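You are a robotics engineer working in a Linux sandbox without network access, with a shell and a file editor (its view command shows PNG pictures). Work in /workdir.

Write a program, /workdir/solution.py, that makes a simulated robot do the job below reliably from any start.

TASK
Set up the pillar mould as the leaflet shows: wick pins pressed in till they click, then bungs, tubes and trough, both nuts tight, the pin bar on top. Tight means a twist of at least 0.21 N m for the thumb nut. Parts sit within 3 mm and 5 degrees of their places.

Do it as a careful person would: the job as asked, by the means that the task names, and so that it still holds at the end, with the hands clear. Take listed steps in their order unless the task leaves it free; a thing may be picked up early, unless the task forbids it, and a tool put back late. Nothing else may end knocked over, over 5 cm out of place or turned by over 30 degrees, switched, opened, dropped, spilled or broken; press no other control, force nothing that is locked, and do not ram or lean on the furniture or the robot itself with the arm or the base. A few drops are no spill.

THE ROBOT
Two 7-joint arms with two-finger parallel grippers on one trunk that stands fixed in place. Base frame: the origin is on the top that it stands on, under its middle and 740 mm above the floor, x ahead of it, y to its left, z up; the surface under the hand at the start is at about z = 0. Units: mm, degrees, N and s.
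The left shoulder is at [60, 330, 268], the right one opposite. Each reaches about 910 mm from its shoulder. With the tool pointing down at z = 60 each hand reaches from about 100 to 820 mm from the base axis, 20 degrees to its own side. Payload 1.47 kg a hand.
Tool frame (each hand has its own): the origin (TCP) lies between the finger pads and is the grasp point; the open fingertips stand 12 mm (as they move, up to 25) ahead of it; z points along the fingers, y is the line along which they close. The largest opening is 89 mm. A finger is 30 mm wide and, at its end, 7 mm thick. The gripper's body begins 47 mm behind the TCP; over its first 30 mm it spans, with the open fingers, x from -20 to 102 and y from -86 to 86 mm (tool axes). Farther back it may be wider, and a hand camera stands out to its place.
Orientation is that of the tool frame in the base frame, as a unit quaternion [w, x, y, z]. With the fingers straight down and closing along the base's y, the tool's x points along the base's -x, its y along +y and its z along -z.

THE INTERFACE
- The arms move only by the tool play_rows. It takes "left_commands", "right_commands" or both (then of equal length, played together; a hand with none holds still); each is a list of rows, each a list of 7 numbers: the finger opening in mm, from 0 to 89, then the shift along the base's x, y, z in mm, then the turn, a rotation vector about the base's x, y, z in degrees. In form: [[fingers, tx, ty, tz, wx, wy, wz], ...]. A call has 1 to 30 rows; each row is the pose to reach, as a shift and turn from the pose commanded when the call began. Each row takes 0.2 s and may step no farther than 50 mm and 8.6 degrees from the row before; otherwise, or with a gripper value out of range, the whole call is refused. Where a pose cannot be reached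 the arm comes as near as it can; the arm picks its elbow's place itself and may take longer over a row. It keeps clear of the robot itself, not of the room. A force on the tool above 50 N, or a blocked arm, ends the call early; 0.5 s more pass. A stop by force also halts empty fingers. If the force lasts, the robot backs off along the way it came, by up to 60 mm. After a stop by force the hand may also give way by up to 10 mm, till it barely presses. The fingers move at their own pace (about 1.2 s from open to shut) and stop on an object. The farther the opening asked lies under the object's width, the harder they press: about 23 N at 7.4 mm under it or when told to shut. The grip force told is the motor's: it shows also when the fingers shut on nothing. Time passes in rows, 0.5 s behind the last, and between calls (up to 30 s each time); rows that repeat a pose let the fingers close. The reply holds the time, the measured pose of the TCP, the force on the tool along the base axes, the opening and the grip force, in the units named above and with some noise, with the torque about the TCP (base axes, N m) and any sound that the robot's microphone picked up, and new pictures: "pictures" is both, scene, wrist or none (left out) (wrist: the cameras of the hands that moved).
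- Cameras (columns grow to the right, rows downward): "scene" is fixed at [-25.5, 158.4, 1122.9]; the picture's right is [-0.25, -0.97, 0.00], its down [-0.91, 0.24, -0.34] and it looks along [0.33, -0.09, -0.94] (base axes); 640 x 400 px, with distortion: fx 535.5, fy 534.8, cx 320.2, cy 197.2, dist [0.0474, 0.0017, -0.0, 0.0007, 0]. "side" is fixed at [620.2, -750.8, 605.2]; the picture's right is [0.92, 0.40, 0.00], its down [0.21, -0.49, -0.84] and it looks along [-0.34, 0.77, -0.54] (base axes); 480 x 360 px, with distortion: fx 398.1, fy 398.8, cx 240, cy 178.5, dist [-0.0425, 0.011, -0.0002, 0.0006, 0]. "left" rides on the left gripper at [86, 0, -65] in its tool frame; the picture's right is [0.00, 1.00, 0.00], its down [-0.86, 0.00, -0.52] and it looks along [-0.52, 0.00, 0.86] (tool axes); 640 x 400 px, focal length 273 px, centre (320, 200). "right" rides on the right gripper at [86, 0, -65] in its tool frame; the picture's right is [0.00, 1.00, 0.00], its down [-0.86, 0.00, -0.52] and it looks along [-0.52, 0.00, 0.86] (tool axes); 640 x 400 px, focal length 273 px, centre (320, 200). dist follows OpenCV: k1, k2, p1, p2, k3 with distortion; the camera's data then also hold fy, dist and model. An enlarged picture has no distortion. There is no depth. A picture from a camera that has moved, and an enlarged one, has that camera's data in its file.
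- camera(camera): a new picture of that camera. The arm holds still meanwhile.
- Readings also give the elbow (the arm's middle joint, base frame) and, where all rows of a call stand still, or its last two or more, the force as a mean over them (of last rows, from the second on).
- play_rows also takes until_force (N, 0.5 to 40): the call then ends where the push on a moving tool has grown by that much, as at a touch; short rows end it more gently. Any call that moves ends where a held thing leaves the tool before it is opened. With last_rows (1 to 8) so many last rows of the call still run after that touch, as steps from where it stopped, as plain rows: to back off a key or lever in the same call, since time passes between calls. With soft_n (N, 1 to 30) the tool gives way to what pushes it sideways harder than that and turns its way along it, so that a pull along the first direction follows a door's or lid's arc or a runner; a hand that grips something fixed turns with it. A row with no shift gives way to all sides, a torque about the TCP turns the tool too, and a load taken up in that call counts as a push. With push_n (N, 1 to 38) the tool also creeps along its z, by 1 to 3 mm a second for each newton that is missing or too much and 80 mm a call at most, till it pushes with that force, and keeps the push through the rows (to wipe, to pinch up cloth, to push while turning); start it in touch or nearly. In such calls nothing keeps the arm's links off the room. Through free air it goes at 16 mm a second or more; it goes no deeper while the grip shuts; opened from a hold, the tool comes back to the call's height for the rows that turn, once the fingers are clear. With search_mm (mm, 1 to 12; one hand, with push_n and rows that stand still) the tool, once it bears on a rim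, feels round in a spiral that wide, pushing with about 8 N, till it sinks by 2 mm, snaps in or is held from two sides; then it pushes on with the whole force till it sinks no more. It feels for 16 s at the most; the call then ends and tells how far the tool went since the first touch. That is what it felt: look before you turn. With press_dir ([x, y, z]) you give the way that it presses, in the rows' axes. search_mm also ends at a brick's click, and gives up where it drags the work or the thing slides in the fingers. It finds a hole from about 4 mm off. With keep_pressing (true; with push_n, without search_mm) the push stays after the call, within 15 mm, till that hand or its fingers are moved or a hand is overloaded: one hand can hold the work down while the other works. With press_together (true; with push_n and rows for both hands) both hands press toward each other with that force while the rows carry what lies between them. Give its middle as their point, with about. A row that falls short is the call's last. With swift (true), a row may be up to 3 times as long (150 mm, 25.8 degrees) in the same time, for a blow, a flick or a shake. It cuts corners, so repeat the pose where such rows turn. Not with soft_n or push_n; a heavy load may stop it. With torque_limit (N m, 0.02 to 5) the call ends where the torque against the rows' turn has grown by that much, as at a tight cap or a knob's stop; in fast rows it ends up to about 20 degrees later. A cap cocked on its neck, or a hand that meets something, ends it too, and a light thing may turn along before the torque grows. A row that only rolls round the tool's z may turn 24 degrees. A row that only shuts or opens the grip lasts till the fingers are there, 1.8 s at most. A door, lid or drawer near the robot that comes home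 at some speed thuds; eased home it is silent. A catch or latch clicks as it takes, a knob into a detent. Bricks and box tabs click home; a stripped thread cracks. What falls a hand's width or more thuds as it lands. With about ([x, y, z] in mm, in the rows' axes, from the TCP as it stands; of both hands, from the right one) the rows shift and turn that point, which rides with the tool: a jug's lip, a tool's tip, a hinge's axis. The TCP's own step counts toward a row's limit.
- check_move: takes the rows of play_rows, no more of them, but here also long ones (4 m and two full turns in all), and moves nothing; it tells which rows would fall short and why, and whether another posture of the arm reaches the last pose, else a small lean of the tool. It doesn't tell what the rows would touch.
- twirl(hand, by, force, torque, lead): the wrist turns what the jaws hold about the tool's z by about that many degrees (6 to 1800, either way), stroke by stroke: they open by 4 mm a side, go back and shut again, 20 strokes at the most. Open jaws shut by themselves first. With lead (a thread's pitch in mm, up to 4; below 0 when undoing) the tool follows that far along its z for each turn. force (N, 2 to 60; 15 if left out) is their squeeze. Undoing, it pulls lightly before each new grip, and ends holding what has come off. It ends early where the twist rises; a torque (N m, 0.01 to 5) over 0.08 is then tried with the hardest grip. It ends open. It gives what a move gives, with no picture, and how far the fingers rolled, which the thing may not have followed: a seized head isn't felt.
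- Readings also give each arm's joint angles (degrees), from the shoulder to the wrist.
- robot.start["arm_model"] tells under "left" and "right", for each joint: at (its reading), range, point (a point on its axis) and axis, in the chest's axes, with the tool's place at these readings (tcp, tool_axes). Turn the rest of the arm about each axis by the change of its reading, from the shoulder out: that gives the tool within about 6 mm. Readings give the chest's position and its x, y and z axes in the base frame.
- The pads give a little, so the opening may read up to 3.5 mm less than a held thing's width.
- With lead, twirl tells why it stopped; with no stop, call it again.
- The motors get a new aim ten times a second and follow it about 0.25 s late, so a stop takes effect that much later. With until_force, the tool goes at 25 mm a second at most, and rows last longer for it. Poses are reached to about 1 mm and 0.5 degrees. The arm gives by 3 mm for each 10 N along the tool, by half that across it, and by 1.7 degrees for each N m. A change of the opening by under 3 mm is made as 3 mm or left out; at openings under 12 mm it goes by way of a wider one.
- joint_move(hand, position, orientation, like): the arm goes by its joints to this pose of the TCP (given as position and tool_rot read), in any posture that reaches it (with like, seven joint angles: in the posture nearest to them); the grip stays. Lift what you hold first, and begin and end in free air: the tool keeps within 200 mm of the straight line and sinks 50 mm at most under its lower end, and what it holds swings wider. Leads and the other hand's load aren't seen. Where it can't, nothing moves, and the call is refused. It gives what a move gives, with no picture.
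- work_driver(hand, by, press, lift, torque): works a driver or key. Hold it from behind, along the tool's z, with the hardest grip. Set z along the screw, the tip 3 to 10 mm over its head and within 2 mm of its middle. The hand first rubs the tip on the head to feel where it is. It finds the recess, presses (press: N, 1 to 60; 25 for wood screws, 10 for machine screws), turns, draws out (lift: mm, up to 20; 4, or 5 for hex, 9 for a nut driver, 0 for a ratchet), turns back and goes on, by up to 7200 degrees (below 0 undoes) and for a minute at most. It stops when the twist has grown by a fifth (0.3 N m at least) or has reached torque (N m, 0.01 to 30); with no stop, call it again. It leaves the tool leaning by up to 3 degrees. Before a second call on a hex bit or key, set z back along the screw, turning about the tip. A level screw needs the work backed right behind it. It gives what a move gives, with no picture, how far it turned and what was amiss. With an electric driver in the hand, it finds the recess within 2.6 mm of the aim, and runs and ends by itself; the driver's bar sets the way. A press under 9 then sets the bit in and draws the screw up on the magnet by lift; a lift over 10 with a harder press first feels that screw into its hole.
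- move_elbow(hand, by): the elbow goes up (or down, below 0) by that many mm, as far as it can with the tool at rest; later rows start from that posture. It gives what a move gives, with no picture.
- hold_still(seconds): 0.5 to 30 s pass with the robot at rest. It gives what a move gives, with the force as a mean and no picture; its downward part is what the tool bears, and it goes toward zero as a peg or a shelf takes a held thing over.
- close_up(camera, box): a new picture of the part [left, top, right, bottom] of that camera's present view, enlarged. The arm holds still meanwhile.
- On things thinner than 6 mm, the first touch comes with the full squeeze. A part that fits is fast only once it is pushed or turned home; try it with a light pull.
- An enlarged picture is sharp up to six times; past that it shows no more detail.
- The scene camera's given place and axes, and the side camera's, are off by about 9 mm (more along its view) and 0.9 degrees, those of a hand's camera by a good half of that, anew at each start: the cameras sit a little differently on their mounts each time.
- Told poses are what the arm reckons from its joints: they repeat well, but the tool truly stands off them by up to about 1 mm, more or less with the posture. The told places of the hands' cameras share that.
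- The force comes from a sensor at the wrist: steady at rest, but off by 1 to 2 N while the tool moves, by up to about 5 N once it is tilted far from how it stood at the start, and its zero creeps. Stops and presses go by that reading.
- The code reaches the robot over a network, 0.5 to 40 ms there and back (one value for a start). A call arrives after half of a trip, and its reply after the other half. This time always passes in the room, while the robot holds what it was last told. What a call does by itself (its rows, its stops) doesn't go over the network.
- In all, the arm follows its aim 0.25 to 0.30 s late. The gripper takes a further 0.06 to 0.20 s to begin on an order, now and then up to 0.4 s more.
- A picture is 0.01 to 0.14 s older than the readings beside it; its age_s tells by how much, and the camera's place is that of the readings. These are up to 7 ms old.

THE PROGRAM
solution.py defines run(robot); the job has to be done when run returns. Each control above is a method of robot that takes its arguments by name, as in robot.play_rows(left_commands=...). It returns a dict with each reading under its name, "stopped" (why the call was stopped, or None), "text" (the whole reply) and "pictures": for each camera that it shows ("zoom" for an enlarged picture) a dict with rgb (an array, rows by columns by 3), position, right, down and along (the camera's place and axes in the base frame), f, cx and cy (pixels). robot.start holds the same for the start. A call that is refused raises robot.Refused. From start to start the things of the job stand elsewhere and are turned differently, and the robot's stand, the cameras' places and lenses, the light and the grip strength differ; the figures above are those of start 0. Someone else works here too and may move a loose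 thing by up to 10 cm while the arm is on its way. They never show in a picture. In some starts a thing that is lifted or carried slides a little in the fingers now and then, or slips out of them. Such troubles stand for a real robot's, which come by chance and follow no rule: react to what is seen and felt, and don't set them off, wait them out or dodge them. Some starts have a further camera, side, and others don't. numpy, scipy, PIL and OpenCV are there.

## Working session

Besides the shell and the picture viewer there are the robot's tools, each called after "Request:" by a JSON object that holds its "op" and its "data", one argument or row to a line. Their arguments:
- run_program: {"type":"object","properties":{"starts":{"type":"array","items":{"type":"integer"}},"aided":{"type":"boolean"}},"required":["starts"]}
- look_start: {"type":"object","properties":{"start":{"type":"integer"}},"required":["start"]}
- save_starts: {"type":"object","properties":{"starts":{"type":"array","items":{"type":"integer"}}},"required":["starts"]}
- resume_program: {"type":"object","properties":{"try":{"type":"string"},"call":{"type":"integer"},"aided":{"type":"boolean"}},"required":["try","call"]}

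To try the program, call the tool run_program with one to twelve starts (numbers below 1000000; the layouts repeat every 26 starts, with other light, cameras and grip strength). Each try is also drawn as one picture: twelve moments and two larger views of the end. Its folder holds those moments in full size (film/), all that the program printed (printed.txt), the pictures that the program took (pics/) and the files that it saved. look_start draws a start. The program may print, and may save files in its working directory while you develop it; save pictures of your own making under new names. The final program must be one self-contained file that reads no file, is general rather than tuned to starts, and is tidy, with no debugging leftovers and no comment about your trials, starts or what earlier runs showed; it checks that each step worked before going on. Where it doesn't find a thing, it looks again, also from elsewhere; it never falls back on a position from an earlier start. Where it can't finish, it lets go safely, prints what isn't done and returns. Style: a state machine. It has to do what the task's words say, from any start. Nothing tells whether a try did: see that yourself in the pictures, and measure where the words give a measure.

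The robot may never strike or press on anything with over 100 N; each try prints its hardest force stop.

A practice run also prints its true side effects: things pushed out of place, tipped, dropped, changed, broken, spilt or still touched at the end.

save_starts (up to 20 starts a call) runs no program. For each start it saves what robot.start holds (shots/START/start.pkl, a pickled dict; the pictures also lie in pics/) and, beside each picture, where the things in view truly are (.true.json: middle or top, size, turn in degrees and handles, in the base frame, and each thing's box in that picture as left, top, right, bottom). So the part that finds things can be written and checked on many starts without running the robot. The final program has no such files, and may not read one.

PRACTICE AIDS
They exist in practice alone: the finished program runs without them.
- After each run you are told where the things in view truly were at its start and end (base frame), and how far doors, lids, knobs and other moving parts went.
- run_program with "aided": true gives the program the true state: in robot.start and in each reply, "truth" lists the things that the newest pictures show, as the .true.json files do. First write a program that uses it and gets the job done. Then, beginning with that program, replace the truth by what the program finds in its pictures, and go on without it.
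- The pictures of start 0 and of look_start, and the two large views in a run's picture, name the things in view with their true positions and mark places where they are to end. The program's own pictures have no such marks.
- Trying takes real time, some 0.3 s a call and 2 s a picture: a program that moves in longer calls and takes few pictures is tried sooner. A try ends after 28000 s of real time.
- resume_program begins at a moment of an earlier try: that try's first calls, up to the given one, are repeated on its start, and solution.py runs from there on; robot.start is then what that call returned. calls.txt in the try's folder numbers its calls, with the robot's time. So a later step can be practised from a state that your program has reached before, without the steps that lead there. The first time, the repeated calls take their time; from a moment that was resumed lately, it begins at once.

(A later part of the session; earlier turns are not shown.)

```bash
cd /workdir; cat src/f_job.py
```

```text
# ---------------------------------------------------------------- the job

NUDGES = sorted(((x, y, 0.0) for x in np.arange(-4.5, 4.6, 1.5) for y in (-1.5, 0.0, 1.5)), key=lambda one: np.hypot(one[0], 1.4 * one[1]))
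LONG_NUDGES = sorted(((x, y, yaw) for x in (0.0, -1.5, 1.5) for y in (0.0, -1.5, 1.5) for yaw in (0.0, -0.6, 0.6)),
                     key=lambda one: np.linalg.norm(np.multiply(one, [1, 1, 2.4])))
PRESSES = ((7, 0, 0), (12, 0, 0), (15, 0, 0), (16, 0, -2), (16, 0, 2), (18, 0, 4), (18, 0, -4), (20, 0, -6), (20, 0, 0), (20, 0, 6),
           (22, 2, 0), (22, -2, 0))
TURNS = {PIN: lambda slot: -abs(slot), TUBE: lambda slot: -slot}    # the order in which the places are filled
FEEDS = {PIN: (19.5, 10, 3), BUNG: (134, 103, 2), TUBE: (19, 12, 6), TROUGH: (109, 101, 4), NUT: (126, 112, 3), BAR: (125, 118, 2.5)}


class Job:
    """The state machine: each state is a method that returns the next one."""

    def __init__(self, robot):
        self.robot, self.sounds = robot, []
        self.left, self.right = self.hands = Hand(robot, "left", self.sounds), Hand(robot, "right", self.sounds)
        self.room = Room(self.hands)
        self.planner = Rescuer(self.room, [])
        self.hand = self.kind = self.slot = self.plan = self.hold = self.target = self.lost = self.found = None
        self.parked, self.sprung, self.tries = set(), set(), {}

    def run(self):
        state = self.survey
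        while state:
            try:
                state = state()
            except Slipped:
                state = self.recover
            except (Stuck, self.robot.Refused) as reason:
                print("Stopped:", reason)
                state = None
        self.withdraw()

    def count(self, step, most):
        """Counts the tries at a step, and gives up after too many."""
        self.tries[step] = self.tries.get(step, 0) + 1
        if self.tries[step] > most:
            raise Stuck(f"{step} did not work")

    def note_pops(self, slots):
        """Marks the pins at these places for a check if one was heard to spring out and not to go home again."""
        if self.last_click() == "pop" or self.sounds.count("pop") > self.sounds.count("snap"):
            self.sprung |= {slot for slot in slots if (PIN, slot) in self.room.fitted}
        self.sounds.clear()

    def last_click(self):
        """What was last heard of a pin: "snap" as it goes home, "pop" as it springs out, or None."""
        return next((sound for sound in reversed(self.sounds) if sound in ("snap", "pop")), None)

    # ------------------------------------------------------------ getting about

    def travel(self, hand, place, tool):
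        """Takes the hand to a pose at carrying height or over it, with the other arm out of the way."""
        other = self.right if hand is self.left else self.left
        if other not in self.parked:
            self.park(other)
        self.parked.discard(hand)
        return self.go(hand, place, tool)

    def go(self, hand, place, tool):
        """Rises, draws out to where the arm can swing, swings, and goes in to the pose; False where it falls short."""
        self.leg(hand, hand.move, at(hand.aim, max(hand.aim[2], CARRY_HEIGHT)), hand.aim_tool)
        if apart(hand.aim, place) > 60 or np.linalg.norm(turn_of(tool @ hand.aim_tool.T)) > 20:
            here, there = self.room.staging(hand, hand.aim, hand.aim_tool), self.room.staging(hand, place, tool)
            if there is None:
                return False
            if here is not None:
                self.leg(hand, hand.move, here, hand.aim_tool)
            ways = np.linspace(hand.joints, hand.posture(there, tool), 10)[1:-1]
            if not (all(self.room.arm_is_clear(hand, way) for way in ways) and self.leg(hand, hand.swing, there, tool)):
                angle = -20 * hand.side
                self.leg(hand, hand.swing, at(hand.shoulder + 330 * heading(angle), CARRY_HEIGHT + 20), attitude(angle + 180))
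                if not self.leg(hand, hand.swing, there, tool):
                    return False
        return self.leg(hand, hand.move, place, tool)

    def leg(self, hand, move, place, tool):
        arrived = hand.is_at(place, tool) or move(place, tool)
        if not arrived and hand.stopped:
            self.count("keeping the arms clear", 2)
        return arrived

    def park(self, hand):
        self.go(hand, *self.room.outlook(hand, 70, lean=0))
        self.parked.add(hand)

    def withdraw(self):
        for hand in self.hands:
            try:
                if hand.loaded:
                    hand.loaded = False
                    hand.feel(at(hand.aim, 25), force=3)
                    hand.grip(self.kind.opening)
                if hand not in self.parked:
                    self.park(hand)
            except (Stuck, self.robot.Refused) as reason:
                print("Stopped:", reason)
        missing = [f"{kind.name} at {slot:+.0f}" for kind in ORDER for slot in kind.slots if (kind, slot) not in self.room.fitted]
        print("Not done: " + ", ".join(missing) if missing else "The mould is set up.")

    # ------------------------------------------------------------ looking

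    def look_round(self, hand, angles):
        views = []
        for outward in angles:
            self.go(hand, *self.room.outlook(hand, outward, 330 if outward < -60 else 380))
            views.append(hand.look())
            if hand is self.left and not self.room.base:
                self.room.edge = max(self.room.edge, table_edge(views) - 12)
        hand.wood = np.median([view.wood[:2] for view in views], axis=0)
        for view in views:
            view.wood[:2] = hand.wood
        return views

    def overview(self):
        """Pictures of the whole table."""
        views = []
        for hand in self.hands:
            self.travel(hand, *self.room.outlook(hand, 70))
            views += self.look_round(hand, (70, 28, -15, -42, -75))
        return views

    def go_round(self, place):
        """Takes an open hand to three poses that look at this place, and yields it at each."""
        hand, poses = self.planner.vantages(place)
        for pose in poses:
            if self.travel(hand, *pose):
                if hand.opening < 70:
                    hand.grip(70)
                yield hand

    def view_round(self, place, span):
        """Enlarged pictures of a place from three sides."""
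        return [hand.look(place, span) for hand in self.go_round(place)]

    def calibrate(self, hand, earlier):
        """Fits the camera's mount and the base's pose to the sockets, seen from five sides."""
        base, views = self.room.base, []
        middle = base.point(min(SOCKETS[1:-1], key=lambda along: apart(base.point(along), hand.shoulder)))
        for way, z, lean in ((180, 280, 0), (80, 175, 0), (180, 175, -25), (280, 175, 0), (240, 132, 0)):
            tool = attitude(hand.azimuth(middle) + way, lean)
            if not views:
                self.travel(hand, at(middle, z), tool)
            hand.move(at(middle, max(z, 175)), tool)
            if z >= 175 or hand.feel(at(middle, z)):
                views.append(hand.look(at(middle, BASE.marks.z), 0.46 * (z + 70)))
        hand.move(at(middle, CARRY_HEIGHT))
        for slack in (22, 3):
            sightings = [(view, [(along, view.project(centre)) for along, centre in find_marks(view, base, BASE.marks, slack)])
                         for view in views]
            if sum(bool(pixels) for _, pixels in sightings) < 3:
                raise Stuck("the base's sockets cannot be made out")
            hand.mount, base, misfit = adjust(sightings, base, hand.mount)
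        if misfit > 1.0:
            raise Stuck("the views of the base's sockets disagree")
        self.room.base = Thing(base.centre, base.yaw, BASE)
        for view in earlier:
            view.set_mount(hand.mount)

    def take_stock(self, views):
        """Notes where the loose things are that these views show."""
        room = self.room
        centre, half = np.array([300.0, room.edge - 625, 0.0]), (380, 640)
        if not room.leaflet:
            behind = Pose(room.base.centre + [170, 0, 0], 90.0)
            room.leaflet = next((pose for pose in search(LEAFLET, views, behind.centre, (65, 110)) if abs(pose.yaw - 90) < 15), behind)
        room.loose = [thing for thing in room.loose if thing.kind is PIN or isinstance(thing, Fallen) or thing.centre[2]]
        for kind in (TROUGH, BAR, BLOCK, TUBE, BUNG, NUT):
            wanted = 1 if kind is BLOCK else room.missing(kind)
            for pose in self.unclaimed(search(kind, views, centre, half), kind)[:wanted]:
                if kind is BLOCK and room.block:
                    self.shift(room.block, pose)
                elif kind is BLOCK:
                    room.block = Thing(pose.centre, pose.yaw, BLOCK)
                    room.loose += [Thing(pose.point(along, PIN_FOOT), pose.yaw, PIN) for along in BLOCK.marks.places]
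                else:
                    room.loose.append(Thing(pose.centre, pose.yaw, kind))

    def unclaimed(self, poses, kind, known_as=None):
        """Those of the poses that no other known thing accounts for."""
        others = [other for other in self.room.standing() if other is not known_as and (kind is not BLOCK or other.kind not in (PIN, BLOCK))]
        return [pose for pose in poses
                if all(other.outline_distance(pose.centre) > 6 or other.point(z=other.kind.height)[2] < pose.centre[2] + 6 for other in others)]

    def shift(self, thing, pose):
        """Takes a new pose for a thing; the block's pins go with it."""
        yaw = thing.yaw + wrap(pose.yaw - thing.yaw, 180)
        if thing is self.room.block:
            for pin in (other for other in self.room.loose if other.kind is PIN and not isinstance(other, Fallen)):
                along = (pin.centre - thing.centre) @ heading(thing.yaw)
                pin.centre, pin.yaw = Pose(pose.centre, yaw).point(along, PIN_FOOT), yaw
        thing.centre, thing.yaw = pose.centre, yaw

    def sight(self, thing):
        """Looks for the thing round its known place, and notes where it is; False where it doesn't show."""
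        view = self.hand.look(thing.point(z=thing.kind.height), 125 + thing.kind.length / 3)
        poses = self.unclaimed(search(thing.kind, [view], thing.centre, 115, 0.4), thing.kind, thing)
        for pose in poses:
            if apart(pose.centre, thing.centre) < 9 and abs(wrap(pose.yaw - thing.yaw, 180)) < 6:
                return True
        if poses:
            self.shift(thing, poses[0])
        return bool(poses)

    def gauge(self, pose, marks, near, slack):
        """The pose as its marks round the place near give it, or None."""
        span = 1.6 * marks.radius + slack + (8 if len(marks.places) == 1 else 50)
        return measure(self.hand.look(at(near, pose.centre[2] + marks.z), span), pose, marks, slack)

    def mould_marks(self):
        """The marks that show on the mould before the present part is on."""
        free = tuple(slot for slot in SOCKETS if (self.kind, slot) not in self.room.fitted or self.kind is PIN)
        if self.kind in (PIN, BUNG, TUBE):
            return replace(FLANGES if self.kind is TUBE else BASE.marks, places=free)
        if self.kind is TROUGH:
            return Marks(SOCKETS, TUBE.seat + TUBE.height, TUBE.marks.radius, dark)
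        return replace(TROUGH.marks, z=TROUGH.seat + TROUGH.marks.z, shade=dark)

    def check_base(self):
        """Measures where the base stands now; where its marks don't show, it is taken to be where it was."""
        base, marks = self.room.base, self.mould_marks()
        pose = self.gauge(base, marks, base.point(np.clip(self.slot, -100, 100)), 6)
        if not pose:
            view = self.hand.look()
            moved = [Pose(pose.centre, base.yaw + wrap(pose.yaw - base.yaw, 180)) for pose in search(BASE, [view], base.centre, 115, 0.3)[:1]]
            pose = next(filter(None, (measure(view, guess, marks, slack) for guess, slack in zip([base] + moved, (6, 16)))), base)
        base.centre, base.yaw = pose.centre, pose.yaw

    def leads(self, kind, place):
        """Places to look for a lost thing: where it was, where the whole table shows its like, and ever farther round."""
        yield place
        centre, half = np.array([300.0, self.room.edge - 615, 0.0]), (380, 640)
        poses = []
        if kind is not PIN:
            views = self.overview()
            for like in (kind, LYING_TUBE) if kind is TUBE else (kind,):
                poses += search(like, views, centre, half, 0.25)[:len(kind.slots) + 3]
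        yield from sorted((pose.centre for pose in poses if not self.room.accounts_for(Thing(pose.centre, pose.yaw, kind))), key=lambda lead: apart(lead, place))
        for radius, count in ((190, 6), (380, 10)):
            for lead in place + radius * heading(np.arange(count) * 360 / count):
                if (np.abs(lead - centre)[:2] < half).all():
                    yield lead

    def examine(self, kind, place):
        """The thing of this kind round the place that is not yet accounted for, as two rounds of pictures show it, or None."""
        def found(centre, half, strictness):
            views = self.view_round(centre, 0.6 * half + 0.4 * max(kind.length, kind.height) + 20)
            return [thing for thing in locate(kind, views, centre, half, strictness) if not self.room.accounts_for(thing)]

        likely = found(at(place, 12), 130, 0.85 if kind in FLANKS else 0.55)
        return next((thing for lead in likely[:2] for thing in found(lead.middle(), 45, 1.0)), None)

    def pointing(self, pin):
        """The way that a lying pin points, from close pictures of both its ends: the longer, the surer."""
        ends = [(pin.middle() + way * PIN.height / 2 * pin.axis, way * pin.axis) for way in (1, -1)]
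        return sum((outward * pointedness(hand.look(end, 20), end, outward) / 2
                    for hand in self.go_round(pin.middle()) for end, outward in ends), np.zeros(3))

    def lose(self, kind, place, pointing=np.zeros(3)):
        self.lost = kind, at(place, 0), pointing
        return self.hunt

    def doubt(self, thing):
        """Forgets a thing that is not as it was taken to be, and sets out to find it again."""
        self.room.loose.remove(thing)
        return self.lose(thing.kind, thing.middle(), thing.axis * thing.sure if isinstance(thing, Fallen) else np.zeros(3))

    # ------------------------------------------------------------ states

    def survey(self):
        seen = {self.right: self.look_round(self.right, (-15, 28, 70))}
        self.parked.add(self.right)
        seen[self.left] = self.look_round(self.left, (-15, 28, 70, -42, -75))
        poses = search(BASE, sum(seen.values(), []), np.array([330.0, 0.0, 0.0]), (300, 600))
        if not poses:
            raise Stuck("the mould's base is not to be seen")
        self.room.base = Thing(poses[0].centre, poses[0].yaw, BASE)
        self.calibrate(self.left, seen[self.left])
< truncated lines 280-339 >
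...room.block if self.kind is PIN else plan.thing
        before = shown.centre
        if not self.sight(shown) and shown is not self.found:
            return self.look_again if self.kind is PIN else self.doubt(shown)
        if shown.centre is not before:
            return self.choose
        return self.grasp

    def refuse(self):
        """Drops a plan that the arm cannot follow."""
        self.planner.refused.append((self.hand, self.plan.lean, self.plan.thing.middle(), self.plan.yaw))
        return self.choose

    def grasp(self):
        plan, hand, kind, thing = self.plan, self.hand, self.kind, self.plan.thing
        tool = attitude(plan.yaw, plan.lean)
        backs = -np.sign(plan.lean) * np.outer((0, 5, 10), heading(plan.yaw))    # the arm keeps its distance from its own column
        back = next((back for back in backs if hand.reaches(grasp_path(thing, tool) + back, tool)), None)
        if back is None:
            return self.refuse()
        high, over, grip = grasp_path(thing, tool) + back
        shown, empty = self.room.block if kind is PIN else thing, False
        if hand.feel(over, tool):
            pose = self.gauge(shown, shown.kind.marks, thing.centre, 11 if shown.kind.long else 8)
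            if pose:
                self.shift(shown, pose)
                if kind.long:
                    tool = attitude(plan.yaw + wrap(thing.yaw - plan.yaw, 180), plan.lean)
                high, over, grip = grasp_path(thing, tool) + back
                if hand.feel(over, tool) and hand.feel(grip, tool, 3, 3):
                    hand.grip(max(kind.gap - 14, 0))
                    if abs(hand.gap - kind.gap) < 2.8:
                        return self.lift
                    empty = True
                    hand.grip(kind.opening)
        hindered = "out of reach" in hand.text or "was blocked" in hand.text
        hand.move(at(hand.aim, max(hand.aim[2], over[2])))
        hand.move(high)
        self.refuse()
        return self.doubt(thing) if empty or kind is not PIN and not hindered else self.choose

    def lift(self):
        hand, thing = self.hand, self.plan.thing
        pose = Pose(thing.centre - hand.tool[:, 1] * ((thing.centre - hand.place) @ hand.tool[:, 1]), thing.yaw)
        pose = self.kind.marks and self.gauge(pose, self.kind.marks, pose.centre, 3) or pose
        self.hold = Pose(hand.tool.T @ (pose.centre - hand.place), pose.yaw - yaw_of(hand.tool))
        self.room.loose.remove(thing)
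        hand.loaded = True
        high, over, grip = grasp_path(thing, hand.aim_tool)
        hand.move(hand.aim + over - grip, step=10)
        hand.move(high)
        return self.set_down if self.plan.spot else self.carry

    def take_up(self):
        """Grips a fallen thing where it lies, and lifts it."""
        plan, hand, thing = self.plan, self.hand, self.plan.thing
        tool, high = attitude(plan.yaw, plan.lean), at(plan.grip, CARRY_HEIGHT)
        hand.grip(plan.opening)
        if not (self.travel(hand, high, tool) and hand.reaches([plan.grip], tool)):
            return self.refuse()
        known = min((other for other in self.room.loose if other.kind is thing.kind), key=lambda other: apart(other.middle(), thing.middle()))
        if hand.feel(plan.grip + 25 * UP, tool):
            hand.feel(plan.grip - 1.5 * UP, tool, 3, 2)
        if hand.place[2] < plan.grip[2] + 4:
            if hand.touched and thing.kind is PIN:
                hand.move(hand.aim - 2 * UP)    # else the fingertips ride up over the pin
            hand.grip(max(thing.kind.gap - 14, 0))
            if hand.opening + 2.5 < hand.gap < thing.kind.width + 3:
                self.hold = Pose(hand.tool.T @ (thing.centre - hand.place) * [1, 0, 1])
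                self.room.loose.remove(known)
                hand.loaded = True
                hand.move(hand.aim + 30 * UP, step=10)
                hand.move(high)
                self.slot = self.slot if plan.spot else plan.slot
                return self.stand if plan.spot else self.carry
            hand.grip(plan.opening)
        hand.move(at(hand.aim, CARRY_HEIGHT))
        self.refuse()
        return self.doubt(known)

    def stand(self):
        """Lowers the thing that was taken up till it meets its rest, lets it settle, and goes to see how it stands."""
        plan, hand = self.plan, self.hand
        tool = attitude(plan.end_yaw, plan.end_lean)
        if not self.travel(hand, at(plan.drop, CARRY_HEIGHT), tool):
            self.refuse()
        if hand.feel(at(hand.aim, plan.drop[2] + 25)):
            hand.feel(at(hand.aim, plan.drop[2] + (0.5 if self.kind is PIN else -8)), force=2.5, step=2)
        place = hand.place + plan.spot.middle() - plan.drop
        hand.grip(plan.opening + 6)
        hand.move(hand.aim + 40 * UP, step=10)
        hand.move(at(hand.aim, CARRY_HEIGHT))
        return self.lose(self.kind, place, plan.spot.axis if self.kind is PIN else np.zeros(3))

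    def shove(self):
        """Moves a thing toward the open with the shut fingers, and goes to see where it is then."""
        plan, hand = self.plan, self.hand
        tool = attitude(plan.yaw, plan.lean)
        self.refuse()
        hand.grip(0)
        if not (self.travel(hand, at(plan.start, CARRY_HEIGHT), tool) and hand.reaches([plan.start, plan.start + plan.stroke], tool)):
            return self.choose
        if hand.feel(plan.start + 25 * UP, tool):
            hand.feel(plan.start - 8 * UP * plan.on_top, tool, 3, 2)
        if hand.place[2] < plan.start[2] + 12:
            if hand.touched and plan.on_top:
                hand.wipe(plan.stroke, 5)
            else:
                hand.feel(hand.aim + plan.stroke, force=6, step=4)
        hand.move(at(hand.aim, CARRY_HEIGHT))
        return self.doubt(plan.thing)

    def held(self):
        """Where the thing in the hand is."""
        return Pose(self.hand.place + self.hand.tool @ self.hold.centre, yaw_of(self.hand.tool) + self.hold.yaw)

    def has_slid(self):
        """Whether the held thing's marks show that it has moved in the fingers."""
        pose = self.held()
        if self.kind is PIN:
            return False
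        seen = self.gauge(pose, self.kind.marks, pose.centre, 6)
        return not seen or apart(seen.centre, pose.centre) > 1.3 or abs(wrap(seen.yaw - pose.yaw)) > 0.6

    def set_down(self):
        """Stands the held thing on the table: on the spot that was planned, where it came from, or on another free one."""
        plan, hand = self.plan, self.hand
        known = [(spot, yaw) for spot, yaw in ((plan.spot, plan.end_yaw), (plan.thing, plan.yaw)) if spot and not spot.centre[2]]
        for spot, yaw in chain(known, islice(self.planner.landings(hand, plan.thing, plan.end_lean), 0, 40, 8)):
            tool = attitude(yaw, plan.end_lean)
            high, over, grip = grasp_path(spot, tool)
            if self.travel(hand, high, tool) and hand.reaches([over, grip], tool):
                if hand.feel(over + 20 * UP):
                    hand.feel(at(over, (spot.centre - tool @ self.hold.centre)[2] - 4), force=3, step=2)
                if hand.touched and self.held().centre[2] < 26:
                    thing = Thing(at(self.held().centre, 0), self.held().yaw, self.kind)
                    self.room.loose.append(thing)
                    hand.grip(self.kind.opening)
                    hand.move(at(hand.aim, hand.aim[2] + over[2] - grip[2]))
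                    hand.move(high)
                    return self.doubt(thing) if self.kind is PIN else self.choose
                hand.move(high)
            self.planner.refused.append((hand, plan.lean, spot.centre, yaw))
        raise Stuck(f"the {self.kind.name} cannot be set down")

    def over_slot(self, foot):
        """The pose of the tool that holds the part over its place with its foot at this height."""
        yaw = self.plan.end_yaw
        if self.kind.long:
            yaw += wrap(self.target.yaw - self.hold.yaw - yaw, 180)
        tool = attitude(yaw, self.plan.end_lean)
        return at(self.target.centre, foot) - tool @ self.hold.centre, tool

    def carry(self):
        """Takes the part over its place, and measures that place afresh."""
        hand, kind, base = self.hand, self.kind, self.room.base
        self.target = self.room.seated(kind, self.slot, 0.0)
        place, tool = self.over_slot(kind.above)
        asides = [way * (100 + kind.width / 2) * heading(base.yaw + 90) * kind.long for way in (1, -1)]
        asides.sort(key=lambda aside: apart(base.centre + aside, self.plan.thing.centre))
        if not any(self.travel(hand, at(place + aside, CARRY_HEIGHT), tool) for aside in asides):
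            raise Stuck("the mould is out of reach")
        if not kind.long:
            hand.feel(at(place, max(place[2], 190)), tool)
        if self.has_slid():
            return self.set_down
        self.check_base()
        self.target = self.room.seated(kind, self.slot, 0.0)
        return self.feed

    def feed(self):
        """Lowers the part into its place, feeling round for it where it meets an edge."""
        hand, kind = self.hand, self.kind
        through, bottom, force = FEEDS[kind]
        self.note_pops(SOCKETS)
        if kind.long:
            place, level = self.over_slot(kind.above)
            hand.move(at(place, hand.aim[2]), level)
        for number, (along, across, yaw) in enumerate(LONG_NUDGES if kind.long else NUDGES):
            place, level = self.over_slot(kind.above)
            top, tool = Pose(place, yaw_of(level)).point(along, 0, across), turn([0, 0, yaw]) @ level
            hand.move(at(top, hand.aim[2]), tool)
            if hand.feel(top, tool):
                hand.move(top, tool)
                if kind is not TUBE or hand.feel(top - (kind.above - bottom - 26) * UP, tool, force):
                    hand.feel(top - (kind.above - bottom) * UP, tool, force, 2 if kind is not BUNG else 3)
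                if self.held().centre[2] < through:
                    return {PIN: self.press, NUT: self.tighten}.get(kind, self.let_go)
            early = hand.aim[2] > top[2] - 2
            hand.move(at(hand.aim, max(top[2], hand.aim[2] + 14 * early)), step=15)
            if kind is PIN and (early or number % 6 == 1):
                self.sound_out_pin()
            elif kind is not PIN and self.has_slid():
                break
        hand.move(at(hand.aim, CARRY_HEIGHT))
        return self.set_down

    def sound_out_pin(self):
        """Finds how far the held pin stands out of the fingers by touching the base with it."""
        hand = self.hand
        start = hand.aim
        beside = start + 20 * heading(self.room.base.yaw + 90)
        hand.feel(beside + 8 * UP)
        if not hand.feel(beside - (self.held().centre[2] + 4) * UP, force=3, step=2.5):
            self.hold.centre = self.hold.centre + hand.tool.T @ UP * (BASE.height - self.held().centre[2])
        hand.move(at(beside, self.over_slot(PIN.above)[0][2]))

    def press(self):
        """Presses the pin home till it clicks, rocking it about its foot where it stands askew."""
        hand, foot = self.hand, at(self.target.centre, PIN.seat)
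        tool = self.over_slot(PIN.seat)[1]
        hand.loaded = False
        for force, *angles in PRESSES:
            rock = turn(np.array(angles) @ heading(yaw_of(tool) + np.array([0, 90])))
            hand.push(foot - rock @ tool @ self.hold.centre, rock @ tool, force)
            if self.last_click() == "snap":
                break
        else:
            self.sounds.append("pop")
        return self.let_go

    def tighten(self):
        hand = self.hand
        hand.grip(NUT.opening - 4)
        hand.move(at(hand.aim, 159))
        for _ in range(12):
            hand.twirl(by=720, force=15, torque=0.3, lead=1.5)
            if "rose to the torque" in hand.text:
                return self.let_go
            hand.move(at(hand.aim, max(hand.aim[2], 153.5)))
        raise Stuck("the nut does not tighten")

    def let_go(self):
        hand, kind = self.hand, self.kind
        if hand.opening < kind.gap + 8:
            hand.grip(kind.opening)
        self.room.fitted.add((kind, self.slot))
        hand.move(at(hand.aim, max(hand.aim[2] + 20, 190)), step=20)
        self.note_pops([self.slot] if kind.slots is SOCKETS else SOCKETS)
        seat = self.room.seated(kind, self.slot)
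        marks = replace(FLANGES, places=MIDDLE, z=FLANGES.z - BUNG.seat) if kind is BUNG else kind.marks
        marks = replace(marks, shade=dark) if kind is TROUGH else marks
        seen = seat if kind is PIN else self.gauge(seat, marks, seat.centre, 8)
        hand.move(at(hand.aim, CARRY_HEIGHT))
        if seen and apart(seen.centre, seat.centre) < 4 or kind is NUT:
            return self.choose
        self.room.fitted.remove((kind, self.slot))
        return self.lose(kind, seat.centre)

    def reseat(self):
        """Takes hold of a pin that may have sprung out, tries it with a light pull, and presses it home if it gives."""
        self.kind, self.slot = PIN, self.sprung.pop()
        self.count(f"pressing the pin at {self.slot:+.0f} home", 6)
        pin = self.target = self.room.seated(PIN, self.slot)
        plan = self.plan = self.planner.on_mould(pin)
        hand, tool = plan.hand, attitude(plan.yaw)
        self.hand = hand
        tops = [kind.seat + kind.height + 4 for kind, slot in self.room.fitted if kind.long or kind is TUBE]
        grip = at(pin.centre, max(PIN.seat + PIN.tip, *tops, 0) + finger_reach(PIN.gap))
        self.travel(hand, at(grip, CARRY_HEIGHT), tool)
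        hand.grip(PIN.opening + 10)
        hand.feel(at(grip, 185))
        hand.feel(grip, force=3, step=3)
        self.sounds.clear()
        hand.grip(0)
        self.hold = Pose(hand.tool.T @ (pin.centre - hand.place))
        if hand.gap < PIN.gap / 2:
            self.room.fitted.remove((PIN, self.slot))
            hand.grip(PIN.opening)
            return self.lose(PIN, pin.centre)
        if hand.feel(hand.aim + 3 * UP, force=2.5, step=0.5) or self.last_click() == "pop":
            return self.press
        hand.move(grip)
        return self.let_go

    def recover(self):
        """After a slip: checks whether the thing has dropped into its place or back into its hole, or else looks for it."""
        hand, kind, origin, place = self.hand, self.kind, self.plan.thing, self.held().centre
        print(f"The {kind.name} slipped out of the fingers.")
        hand.grip(kind.opening)
        if kind is not NUT and not self.plan.spot and apart(place, self.room.base.point(self.slot)) < 10:
            self.sounds.append("pop" if kind is PIN else "")
            return self.let_go
        hand.move(at(hand.aim, CARRY_HEIGHT))
        if kind is PIN and not isinstance(origin, Fallen) and apart(place, origin.centre) < 10:
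            self.room.loose.append(origin)
            return self.choose
        return self.lose(kind, place)


def run(robot):
    Job(robot).run()
```

```bash
cd /workdir; sed -n 275,345p src/f_job.py; cat src/d_arm.py
```

```text
        poses = search(BASE, sum(seen.values(), []), np.array([330.0, 0.0, 0.0]), (300, 600))
        if not poses:
            raise Stuck("the mould's base is not to be seen")
        self.room.base = Thing(poses[0].centre, poses[0].yaw, BASE)
        self.calibrate(self.left, seen[self.left])
        self.room.edge = table_edge(seen[self.left])
        self.park(self.left)
        self.parked.discard(self.right)
        seen[self.right] += self.look_round(self.right, (-42, -75))
        self.calibrate(self.right, seen[self.right])
        self.take_stock(sum(seen.values(), []))
        return self.choose

    def look_again(self):
        self.take_stock(self.overview())
        return self.lose(self.kind, self.room.base.centre) if self.room.missing(self.kind) else self.choose

    def hunt(self):
        """Finds a lost thing, and notes how it lies or that it has dropped into its place."""
        room, (kind, place, pointing) = self.room, self.lost
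        thing = self.found = next(filter(None, (self.examine(kind, lead) for lead in self.leads(kind, place))), None)
        if thing:
            slot = min(kind.slots, key=lambda slot: apart(thing.middle(), room.base.point(slot)))
            miss = thing.middle() - room.seated(kind, slot).middle()
            if kind not in (PIN, NUT) and not isinstance(thing, Fallen) and np.hypot(*miss[:2]) < 5 and (abs(miss[2]) < 3 or kind is BUNG):
                room.fitted.add((kind, slot))
            elif kind is PIN and isinstance(thing, Fallen):
                room.loose.append(room.settled(thing, pointing + self.pointing(thing)))
            else:
                room.loose.append(thing)
        return self.choose

    def choose(self):
        room, planner = self.room, self.planner
        self.note_pops(SOCKETS)
        if self.sprung:
            return self.reseat
        todo = [(kind, slot) for kind in ORDER for slot in sorted(kind.slots, key=TURNS.get(kind)) if (kind, slot) not in room.fitted]
        if not todo:
            return None
        self.kind, self.slot = todo[0]
        self.count(f"fitting the {self.kind.name} at {self.slot:+.0f}", 24)
        self.plan = next(filter(None, self.plans()), None)
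        if not self.plan:
            self.count(f"finding a {self.kind.name} within reach for {self.slot:+.0f}", 2)
            return self.look_again
        self.hand, self.kind = self.plan.hand, self.plan.thing.kind
        return {Rescue: self.take_up, Shove: self.shove}.get(type(self.plan), self.approach)

    def plans(self):
        """What may be done next, the most pressing first."""
        planner = self.planner
        for thing in self.room.loose:
            if isinstance(thing, Fallen):
                yield planner.rescue(thing) or planner.shove(thing)
        yield planner.make_room(self.kind) or planner.plan(self.kind, self.slot)
        yield from (planner.shove(thing) for thing in self.room.loose if thing.kind is self.kind is not PIN and not isinstance(thing, Fallen))

    def approach(self):
        plan, hand = self.plan, self.hand
        tool = attitude(plan.yaw, plan.lean)
        if not self.travel(hand, grasp_path(plan.thing, tool)[0], tool):
            return self.refuse()
        hand.grip(plan.thing.kind.opening)
        shown = self.room.block if self.kind is PIN else plan.thing
        before = shown.centre
        if not self.sight(shown) and shown is not self.found:
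            return self.look_again if self.kind is PIN else self.doubt(shown)
        if shown.centre is not before:
            return self.choose
        return self.grasp
# ---------------------------------------------------------------- the arms

class Chain:
    """One arm's kinematics, from the model that the robot gives at the start."""

    def __init__(self, start, name):
        model, chest = start["arm_model"][name], np.array(start["chest position"], float)
        to_base = np.array(start["chest axes"], float).T
        self.zero, self.limits = np.array(model["at"], float), np.array(model["range"], float)
        self.points = np.array(model["point"], float) @ to_base.T + chest
        self.axes = np.array(model["axis"], float) @ to_base.T
        self.axes /= np.linalg.norm(self.axes, axis=1, keepdims=True)
        self.tcp = to_base @ model["tcp"] + chest
        self.tool = Rotation.from_matrix(to_base @ np.array(model["tool_axes"], float).T).as_matrix()

    def forward(self, joints):
        """The joints' points and axes, the TCP and the tool's axes at these angles."""
        turns = turn(self.axes * (joints - self.zero)[:, None])
        spin, shift, points, axes = np.eye(3), np.zeros(3), [], []
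        for point, axis, own in zip(self.points, self.axes, turns):
            points.append(spin @ point + shift)
            axes.append(spin @ axis)
            spin = spin @ own
            shift = points[-1] - spin @ point
        return np.array(points), np.array(axes), spin @ self.tcp + shift, spin @ self.tool

    def inverse(self, place, tool, seed, locked=2):
        """Angles near the seed that reach the pose without rolling the upper arm, or None."""
        joints = np.array(seed, float)
        freedom = np.where(np.arange(7) == locked, 0.02, 1.0)
        for _ in range(40):
            points, axes, tcp, now = self.forward(joints)
            miss = np.r_[(place - tcp) / 300, np.radians(turn_of(tool @ now.T))]
            if np.linalg.norm(miss) < 1e-3:
                joints[6] = wrap(joints[6])
                inside = (joints > self.limits[:, 0] + 2) & (joints < self.limits[:, 1] - 2)
                return joints if inside.all() else None
            slope = np.vstack([np.cross(axes, tcp - points).T / 300, axes.T]) * freedom
            step = np.degrees(freedom * (slope.T @ np.linalg.solve(slope @ slope.T + 1e-3 * np.eye(6), miss)))
            joints += step * min(1.0, 25 / np.abs(step).max())
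        return None


class Stuck(Exception):
    """The job cannot go on."""


class Slipped(Exception):
    """The held thing has left the fingers."""


class Hand:
    """One arm with its gripper and camera. It keeps the pose last commanded as its aim."""

    def __init__(self, robot, name, sounds):
        self.robot, self.name, self.side = robot, name, 1 if name == "left" else -1
        self.chain = Chain(robot.start, name)
        self.shoulder = at(self.chain.points[0], 0)
        self.mount, self.wood, self.opening, self.loaded, self.sounds = np.zeros(6), None, 89.0, False, sounds
        self.read(robot.start)
        self.aim, self.aim_tool = self.place, self.tool

    def read(self, reply):
        w, x, y, z = reply[self.name + "_tool_rot"]
        self.place, self.tool = np.array(reply[self.name + "_position"], float), Rotation.from_quat([x, y, z, w]).as_matrix()
        self.joints, self.gap = np.array(reply[self.name + "_joint angles"], float), reply[self.name + "_finger_gap"]
        self.stopped, self.text = reply["stopped"], reply["text"]
        self.touched = "as much as was asked" in self.text
        self.sounds += re.findall(r"\w+", " ".join(re.findall(r"heard: (.*)", self.text)))
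        if self.loaded and ("left the tool" in self.text or self.gap < self.opening + 1.5):
            self.aim, self.aim_tool, self.loaded = self.place, self.tool, False
            raise Slipped

    def follow(self, reply, place, tool, straight=True):
        """Takes in the reply to a move toward this pose, and tells whether the hand got there.

        The motors ignore the last millimetre of a move, so only a miss across its way corrects the aim.
        """
        way = place - self.aim
        self.read(reply)
        miss, twist = self.place - place, turn_of(self.tool @ tool.T)
        short = way * (miss @ way) / max(way @ way, 1.0)
        arrived = not self.stopped and np.linalg.norm(miss) < 4 and np.linalg.norm(twist) < 2
        if arrived:
            trust = (0.3 if np.linalg.norm(miss - short) < 1 else 0.7) * (straight and np.linalg.norm(way) > 5)
            self.aim, self.aim_tool = place + trust * (miss - short), turn(trust * twist) @ tool
        elif self.touched and np.linalg.norm(twist) < 2:
            self.aim, self.aim_tool = place + short, tool
        else:
            self.aim, self.aim_tool = self.place, self.tool
        return arrived

    def is_at(self, place, tool):
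        return np.linalg.norm(place - self.aim) < 1.5 and np.linalg.norm(turn_of(tool @ self.aim_tool.T)) < 0.7

    def eye(self):
        return self.place + self.tool @ (CAMERA_AT + self.mount[:3])

    def azimuth(self, place):
        return bearing(place - self.shoulder)

    def posture(self, place, tool):
        """The joint angles for this pose with the arm in an upright plane, or None."""
        return self.chain.inverse(place, tool, [-self.side * self.azimuth(place), -10, 0, 140, 0, 50, 0])

    def row(self, place, tool):
        return [float(value) for value in (self.opening, *(place - self.aim), *turn_of(tool @ self.aim_tool.T))]

    def reaches(self, places, tool):
        reply = self.robot.check_move(**{self.name + "_commands": [self.row(place, tool) for place in places]})
        return "fall short" not in reply["text"]

    def move(self, place, tool=None, step=40.0, **options):
        """Goes straight to the pose, step mm a row; False where it was stopped or fell short."""
        tool = self.aim_tool if tool is None else tool
        while True:
            whole = np.array(self.row(place, tool))
            if np.abs(whole[1:]).max() < 0.12:
                return True
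            count = int(max(1, np.ceil(np.linalg.norm(whole[1:4]) / step), np.ceil(np.linalg.norm(whole[4:]) / 7.5)))
            rows = [np.r_[whole[0], whole[1:] * k / count] for k in range(1, min(count, 30) + 1)]
            reply = self.robot.play_rows(**{self.name + "_commands": [row.tolist() for row in rows]}, **options)
            arrived = self.follow(reply, self.aim + rows[-1][1:4], turn(rows[-1][4:]) @ self.aim_tool)
            if not arrived or count <= 30:
                return arrived

    def feel(self, place, tool=None, force=4.0, step=5.0):
        """Goes slowly to the pose; False where it touched something on the way."""
        return self.move(place, tool, step, until_force=force)

    def push(self, place, tool, force):
        """Presses down for a moment, steering back to this pose, off which the load bends the arm."""
        shift, twist = at(place - self.place, 0), turn_of(tool @ self.tool.T)
        rows = [[self.opening, *map(float, share * np.r_[shift, twist])] for share in (0.4, 0.8, 1, 1)]
        self.read(self.robot.play_rows(**{self.name + "_commands": rows}, push_n=force, press_dir=[0, 0, -1]))
        self.aim, self.aim_tool = at(self.aim + shift, self.place[2]), turn(twist) @ self.aim_tool

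    def wipe(self, stroke, force):
        """Moves level by this stroke while it presses down."""
        rows = [[self.opening, *map(float, share * stroke), 0.0, 0.0, 0.0] for share in np.linspace(-0.3, 1, 14).clip(0)]
        self.read(self.robot.play_rows(**{self.name + "_commands": rows}, push_n=force, press_dir=[0, 0, -1]))
        self.aim, self.aim_tool = self.place, self.tool

    def swing(self, place, tool):
        """Goes by the joints to the pose; False where the arm finds no way."""
        x, y, z, w = Rotation.from_matrix(tool).as_quat().tolist()
        try:
            reply = self.robot.joint_move(hand=self.name, position=place.tolist(), orientation=[w, x, y, z],
                                          like=self.posture(place, tool).tolist())
        except self.robot.Refused:
            self.stopped = None
            return False
        if not reply["stopped"]:
            self.read(reply)
            reply = self.robot.hold_still(seconds=0.5)
        return self.follow(reply, place, tool, straight=False)

    def grip(self, opening):
        self.opening, self.loaded = float(opening), False
        self.read(self.robot.play_rows(**{self.name + "_commands": [self.row(self.aim, self.aim_tool)] * 2}))

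    def twirl(self, **options):
        self.read(self.robot.twirl(hand=self.name, **options))
        self.aim, self.aim_tool, self.opening = self.place, self.tool, float(self.gap)

    def look(self, target=None, span=None):
        """A picture: the whole view, or enlarged so that it shows span mm round the target."""
        seen = None if target is None else (turn(self.mount[3:]) @ CAMERA_AXES
                                            @ (self.tool.T @ (target - self.place) - CAMERA_AT - self.mount[:3]))
        size = 40 if seen is None else int(np.clip(np.ceil(FOCAL * span / max(seen[2], 1) / 5), 7, 40))
        if size == 40:
            reply = self.robot.camera(camera=self.name)
        else:
            half = size * np.array([8, 5])
            middle = np.clip(PICTURE / 2 + FOCAL * seen[:2] / seen[2], half, PICTURE - half).astype(int)
            reply = self.robot.close_up(camera=self.name, box=[*map(int, middle - half), *map(int, middle + half)])
        view = View(reply["pictures"][self.name if size == 40 else "zoom"], self.place, self.gap, self.mount)
        if self.wood is not None:
            view.wood[:2] = self.wood
        return view
```

```bash
cd /workdir; cat src/a_geometry.py src/b_view.py
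```

```text
"""Sets up the pillar mould: pins, bungs, tubes, trough, nuts and pin bar, in that order.

Both hand cameras are calibrated on the mould's sockets, the table is surveyed, and a state
machine then fetches each part, fits it and checks it. Lengths are in mm, angles in degrees.
"""
import re
from collections import Counter
from copy import copy
from dataclasses import dataclass, replace
from functools import partial
from itertools import chain, combinations, islice, product

import cv2
import numpy as np
from scipy.ndimage import gaussian_filter, maximum_filter
from scipy.optimize import least_squares
from scipy.spatial.transform import Rotation

UP = np.array([0.0, 0.0, 1.0])
TOOL_DOWN = np.diag([-1.0, 1.0, -1.0])
CAMERA_AT = np.array([86.0, 0.0, -65.0])
CAMERA_AXES = np.array([[0.0, 1.0, 0.0], [-0.8561, 0.0, -0.5168], [-0.5168, 0.0, 0.8561]])
PICTURE, FOCAL = np.array([640, 400]), 273.0
COLUMNS = np.array([[60.0, 330.0, 0.0], [60.0, -330.0, 0.0]])
CARRY_HEIGHT = 285.0
BACK_WALL, WALL_GAP = 725.0, 22.0    # the wall ahead, and the gap between the table's left edge and the wall there


# ---------------------------------------------------------------- geometry

def turn(vector):
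    return Rotation.from_rotvec(vector, degrees=True).as_matrix()


def turn_of(matrix):
    return Rotation.from_matrix(matrix).as_rotvec(degrees=True)


def heading(degrees):
    angle = np.radians(degrees)
    return np.stack([np.cos(angle), np.sin(angle), np.zeros_like(angle)], -1)


def bearing(vector):
    return float(np.degrees(np.arctan2(vector[1], vector[0])))


def wrap(degrees, period=360.0):
    return (degrees + period / 2) % period - period / 2


def at(point, z):
    return np.array([point[0], point[1], z], float)


def apart(a, b):
    return float(np.hypot(a[0] - b[0], a[1] - b[1]))


def unit(vectors):
    return vectors / (np.linalg.norm(vectors, axis=-1, keepdims=True) + 1e-9)


def attitude(yaw, lean=0.0):
    """Fingers down, the camera looking toward yaw; a lean tips the fingers that way too."""
    return turn([0, 0, yaw]) @ turn([0, -lean, 0]) @ TOOL_DOWN


def yaw_of(tool):
    return bearing(tool[:, 1]) - 90


def finger_reach(gap):
    """How far the fingertips stand ahead of the TCP."""
    return float(np.interp(gap, [0, 12, 26, 40, 60, 75, 89], [24.4, 25.3, 25.1, 24.0, 20.9, 17.0, 12.0]))


@dataclass(eq=False)
class Pose:
    """Where something stands: the middle of its foot, and the direction of its length."""
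    centre: np.ndarray
    yaw: float = 0.0

    def point(self, along=0.0, z=0.0, across=0.0):
        return self.centre + along * heading(self.yaw) + across * heading(self.yaw + 90) + z * UP


# ---------------------------------------------------------------- the parts

def bright(colours):
    return colours[..., 0].copy()


def dark(colours):
    return -colours[..., 0]


def warm(colours):
    return (colours[..., 0] - colours[..., 2]) / (colours.sum(-1) + 30)


def ruddy(colours):
    return (colours[..., 0] - colours[..., 1]) / (colours.sum(-1) + 30)


@dataclass(frozen=True)
class Marks:
    """A row of level circles by which a thing is measured; shade falls outward across their rims."""
    places: tuple
    z: float
    radius: float
    shade: object


@dataclass(frozen=True, eq=False)
class Kind:
    """A thing's size and marks, how it is gripped and where it goes on the mould."""
    name: str
    length: float
    width: float
    height: float
    marks: Marks = None
    tip: float = 0.0        # the fingertips' height over its foot
    opening: float = 0.0    # of the fingers, before the grip
    gap: float = 0.0        # what the fingers read when they hold it
    slots: tuple = ()       # its places along the base
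    above: float = 0.0      # the height of its foot just before it meets the mould
    seat: float = 0.0       # the height of its foot when it is home

    @property
    def long(self):
        return self.length > self.width


SOCKETS, STUDS, MIDDLE = (-100.0, -50.0, 0.0, 50.0, 100.0), (-160.0, 160.0), (0.0,)
BASE = Kind("base", 360, 90, 12, Marks(SOCKETS, 22, 5.3, bright))
POST, SOCKET = Kind("post", 15, 15, 126), Kind("socket", 11, 11, 22)
LEAFLET = Kind("leaflet", 425, 24, 0)
BLOCK = Kind("block", 200, 39, 28, Marks((-80.0, -40.0, 0.0, 40.0, 80.0), 28, 2.7, dark))
PIN = Kind("pin", 4, 4, 135, None, 77.3, 24, 4, SOCKETS, 28, 12.5)
BUNG = Kind("bung", 34, 34, 20, Marks(MIDDLE, 20, 2.25, dark), 8.8, 42, 21, SOCKETS, 152, 12)
TUBE = Kind("tube", 32, 32, 90, Marks(MIDDLE, 90, 14, dark), 67.3, 48, 31, SOCKETS, 156, 16)
TROUGH = Kind("trough", 350, 52, 16, Marks(SOCKETS, 3.8, 11.6, warm), 3.6, 61, 52, MIDDLE, 155, 106)
NUT = Kind("nut", 30, 30, 24, Marks(MIDDLE, 24, 3.7, dark), 12.2, 46, 29, STUDS, 132, 111)
BAR = Kind("bar", 260, 18, 16, Marks(SOCKETS, 16, 3.4, dark), 4.5, 27, 18, MIDDLE, 154, 122)
ORDER = (PIN, BUNG, TUBE, TROUGH, NUT, BAR)
LYING_TUBE = Kind("lying tube", 90, 22, 24)
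PIN_FOOT = 6.0
RIMS = {PIN: ((0, 2), (135, 2)), BUNG: ((0, 17), (4, 17), (20, 10.5)), TUBE: ((0, 16), (90, 16)),
        NUT: ((0, 8.2), (12, 14.8), (24, 14.8))}    # the height and radius of the circles that span each round part
FLANGES = Marks(SOCKETS, 16, 17, ruddy)


@dataclass(eq=False)
class Thing(Pose):
    kind: Kind = None

    def middle(self):
        return self.point(z=self.kind.height / 2)

    def outline_distance(self, points):
        """How far these points lie outside its footprint."""
        offset = np.asarray(points, float)[..., :2] - self.centre[:2]
        if not self.kind.long:
            return np.linalg.norm(offset, axis=-1) - self.kind.width / 2
        beyond = np.abs(offset @ heading(self.yaw + np.array([0, 90]))[:, :2].T) - [self.kind.length / 2, self.kind.width / 2]
        return np.linalg.norm(np.maximum(beyond, 0), axis=-1) + np.minimum(beyond.max(-1), 0)

    def surface(self):
        """Points on its top and down its sides."""
        length, width, height = self.kind.length, self.kind.width, self.kind.height
        if self.kind.long:
            grid = np.meshgrid(*(np.linspace(-size / 2, size / 2, int(size / 9) + 2) for size in (length, width)))
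            return self.point(grid[0].reshape(-1, 1), height, grid[1].reshape(-1, 1))
        ring = width / 2 * heading(np.linspace(0, 360, int(width / 2.5) + 4, endpoint=False))
        return np.vstack([self.point(z=z) + ring for z in np.arange(height, 5, -20)] + [self.point(z=height)])

    def body(self):
        """Points all over it, down to its foot."""
        return np.vstack([self.surface() - share * min(self.kind.height, 20) * UP for share in (0, 0.45, 0.9)])


@dataclass(eq=False)
class Fallen(Thing):
    """A round part that does not stand upright; its axis runs from its foot to its top."""
    axis: np.ndarray = None
    sure: bool = False      # whether a pin's point has been told from its foot

    def point(self, along=0.0, z=0.0, across=0.0):
        return self.centre + z * self.axis

    def tilt(self):
        return float(np.degrees(np.arccos(np.clip(self.axis[2], -1, 1))))

    def end_for_end(self):
        return Fallen(self.point(z=self.kind.height), self.yaw + 180, self.kind, -self.axis, self.sure)

    def outline_distance(self, points):
        offset, run = (np.asarray(points, float) - self.centre)[..., :2], self.kind.height * self.axis[:2]
        share = np.clip(offset @ run / (run @ run + 1e-6), 0, 1)
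        return np.linalg.norm(offset - share[..., None] * run, axis=-1) - self.kind.width / 2

    def surface(self):
        side = heading(self.yaw + 90)
        ring = heading(np.arange(0, 360, 30.0))[:, :2] @ np.array([side, np.cross(self.axis, side)])
        heights, radii = np.array(RIMS[self.kind]).T
        return np.vstack([self.point(z=z) + np.interp(z, heights, radii) * ring
                          for z in np.linspace(0, self.kind.height, int(self.kind.height / 6) + 2)])

    body = surface


# ---------------------------------------------------------------- pictures

class View:
    """A hand camera's picture, placed in the base frame by way of the camera's mount."""

    def __init__(self, picture, tcp, gap, mount):
        self.rgb, self.gap = picture["rgb"].astype(np.float32), gap
        self.f, self.centre = picture["f"], np.array([picture["cx"], picture["cy"]])
        told = np.array([picture["right"], picture["down"], picture["along"]]).T @ CAMERA_AXES
        self.tool, self.tcp = Rotation.from_matrix(told).as_matrix(), np.array(tcp, float)
        self.wood = wood_tint(self.rgb)
        self.set_mount(mount)

    def set_mount(self, mount):
        self.place = self.tcp + self.tool @ (CAMERA_AT + mount[:3])
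        self.axes = turn(mount[3:]) @ CAMERA_AXES @ self.tool.T

    def project(self, points):
        seen = (np.asarray(points, float) - self.place) @ self.axes.T
        return self.centre + self.f * seen[..., :2] / np.maximum(seen[..., 2:], 1e-3)

    def shows(self, points, margin=0.0):
        pixels = self.project(points)
        return ((pixels > margin) & (pixels < np.array(self.rgb.shape[1::-1]) - margin)).all(-1)

    def behind_fingers(self, points):
        """Whether the hand's own fingers hide these points."""
        eye = (self.place - self.tcp) @ self.tool
        sight = (points - self.place) @ self.tool
        hidden = np.zeros(sight.shape[:-1], bool)
        for face in (-16.0, 0.0, 16.0):
            share = (face - eye[0]) / np.minimum(sight[..., 0], -1e-6)
            side = np.abs(eye[1] + share * sight[..., 1]) - self.gap / 2
            back = finger_reach(self.gap) + 2 - eye[2] - share * sight[..., 2]
            hidden |= (share < 1) & (back > 0) & (side > -2) & (side < 10 + 0.6 * back)
        return hidden

    def grain(self, point):
        """The size of a pixel at this point."""
        return float((point - self.place) @ self.axes[2] / self.f)

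    def at_height(self, point, z):
        """Where the line of sight to this point passes the height z."""
        return self.place + (point - self.place) * (z - self.place[2]) / (point[2] - self.place[2])

    def sample(self, points, layer=None):
        pixels = (self.project(points) - 0.5).astype(np.float32)
        return cv2.remap(self.rgb if layer is None else layer, pixels[..., 0], pixels[..., 1], cv2.INTER_LINEAR, borderMode=cv2.BORDER_REPLICATE)

    def plan(self, centre, half, step, yaw=0.0):
        """The picture laid flat on the level square round centre: its colours and their places."""
        along, across = (np.arange(-h, h + step / 2, step) for h in np.broadcast_to(half, 2))
        places = centre + along[:, None, None] * heading(yaw) + across[None, :, None] * heading(yaw + 90)
        return self.sample(places), places


def ring_map(plan, radius):
    """From -1 to 1: how steadily the plan darkens outward on a circle of this radius (in cells)."""
    smooth = cv2.GaussianBlur(plan, (0, 0), 0.8)
    down, right = cv2.Sobel(smooth, cv2.CV_32F, 0, 1), cv2.Sobel(smooth, cv2.CV_32F, 1, 0)
    size = np.hypot(down, right)
    size += np.percentile(size, 80) + 1e-6
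    rows, columns = np.mgrid[-int(radius + 3):int(radius + 4), -int(radius + 3):int(radius + 4)]
    rows, columns = rows - rows.mean(), columns - columns.mean()
    distance = np.hypot(rows, columns) + 1e-9
    weight = np.exp(-0.5 * ((distance - radius) / 0.8) ** 2)
    weight /= weight.sum() * distance
    return -(cv2.filter2D(down / size, -1, weight * rows) + cv2.filter2D(right / size, -1, weight * columns))


def best_place(score, places):
    cell = np.unravel_index(score.argmax(), score.shape)
    return places[cell].copy(), float(score[cell])


def fit_circle(view, shade, centre, radius, reach):
    """Fits a level circle to the edge where shade(colours) falls outward.

    Gives its centre, its radius and the share of its rim that was found.
    """
    centre, spokes = np.array(centre, float), heading(np.arange(0, 360, 4.0))
    pixel = max(view.grain(centre), 0.1)
    slope, index = np.c_[spokes[:, :2], np.ones(len(spokes))], np.arange(len(spokes))
    for width in (max(reach, 2.5 * pixel), max(reach / 2, 2.5 * pixel), 2.5 * pixel):
        steps = np.arange(-width - 2 * pixel, width + 2 * pixel, pixel / 2)
        profile = shade(view.sample(centre + spokes[:, None] * (radius + steps)[None, :, None]))
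        fall = cv2.GaussianBlur(-np.gradient(profile, axis=1), (9, 1), 1.5)
        peak = fall[:, 3:-3].argmax(1) + 3
        before, top, after = (fall[index, peak + k] for k in (-1, 0, 1))
        edge = steps[peak] + np.clip((before - after) / np.minimum(2 * (before - 2 * top + after), -1e-9), -1, 1) * pixel / 2
        weight = np.ones(len(edge))
        for _ in range(10):
            change = np.linalg.lstsq(slope * weight[:, None], edge * weight, rcond=None)[0]
            miss = edge - slope @ change
            weight = (1 + (miss / max(0.3 * pixel, np.median(np.abs(miss)))) ** 2) ** -0.75
        centre[:2] += change[:2]
        radius += change[2]
    return centre, radius, float(np.mean((np.abs(miss) < max(0.8 * pixel, 0.02 * radius, 0.25)) & (top > 0)))


def find_marks(view, pose, marks, slack):
    """The marks that this picture shows within slack of their places, as pairs of place and centre."""
    step = marks.radius / 10
    shown = [along for along in marks.places
             if view.shows(pose.point(along, marks.z), 20) and not view.behind_fingers(pose.point(along, marks.z))]
    maps = []
    for along in shown:
        colours, places = view.plan(pose.point(along, marks.z), slack + 1.5 * marks.radius, step)
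        inside = np.linalg.norm(places - pose.point(along, marks.z), axis=-1) < slack
        maps.append((ring_map(marks.shade(colours), 10) * inside, places))
    if not maps:
        return []
    play = 2 * int(2.5 / step) + 1
    together = sum(maximum_filter(score, play) for score, _ in maps)
    near = maximum_filter(together >= together.max() - 1e-6, play)
    found = []
    for along, (score, places) in zip(shown, maps):
        centre, strength = best_place(score * near, places)
        if strength > 0.33 and view.shows(centre, 5 + marks.radius / view.grain(centre)):
            centre, radius, share = fit_circle(view, marks.shade, centre, marks.radius, 0.15 * marks.radius)
            if share > 0.55 and abs(radius - marks.radius) < 0.4 + 0.08 * marks.radius:
                found.append((along, centre))
    return found


def measure(view, pose, marks, slack):
    """The pose that the marks in this picture give, or None where it shows none."""
    found = find_marks(view, pose, marks, slack)
    if not found:
        return None
    alongs, centres = (np.array(part) for part in zip(*found))
    yaw = pose.yaw
    if np.ptp(alongs) >= 80:
        yaw += wrap(bearing((alongs - alongs.mean()) @ centres) - yaw)
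    return Pose(at(np.median(centres - alongs[:, None] * heading(yaw), axis=0), pose.centre[2]), yaw)


def adjust(sightings, base, mount):
    """The camera's mount and the base's pose that fit the pixels of the sockets best, and the misfit."""
    def misses(x):
        pose, out = Pose(at(x[6:8], 0), x[8]), []
        for view, pixels in sightings:
            view.set_mount(x[:6])
            for along, pixel in pixels:
                point = pose.point(along, BASE.marks.z)
                out.append((view.project(point) - pixel) * view.grain(point))
        return np.r_[np.ravel(out), x[:3] / 100, x[3:6] / 5]

    fit = least_squares(misses, np.r_[mount, base.centre[:2], base.yaw], loss="soft_l1", f_scale=0.3)
    return fit.x[:6], Pose(at(fit.x[6:8], 0), fit.x[8]), float(np.percentile(np.abs(misses(fit.x)[:-6]), 80))
```

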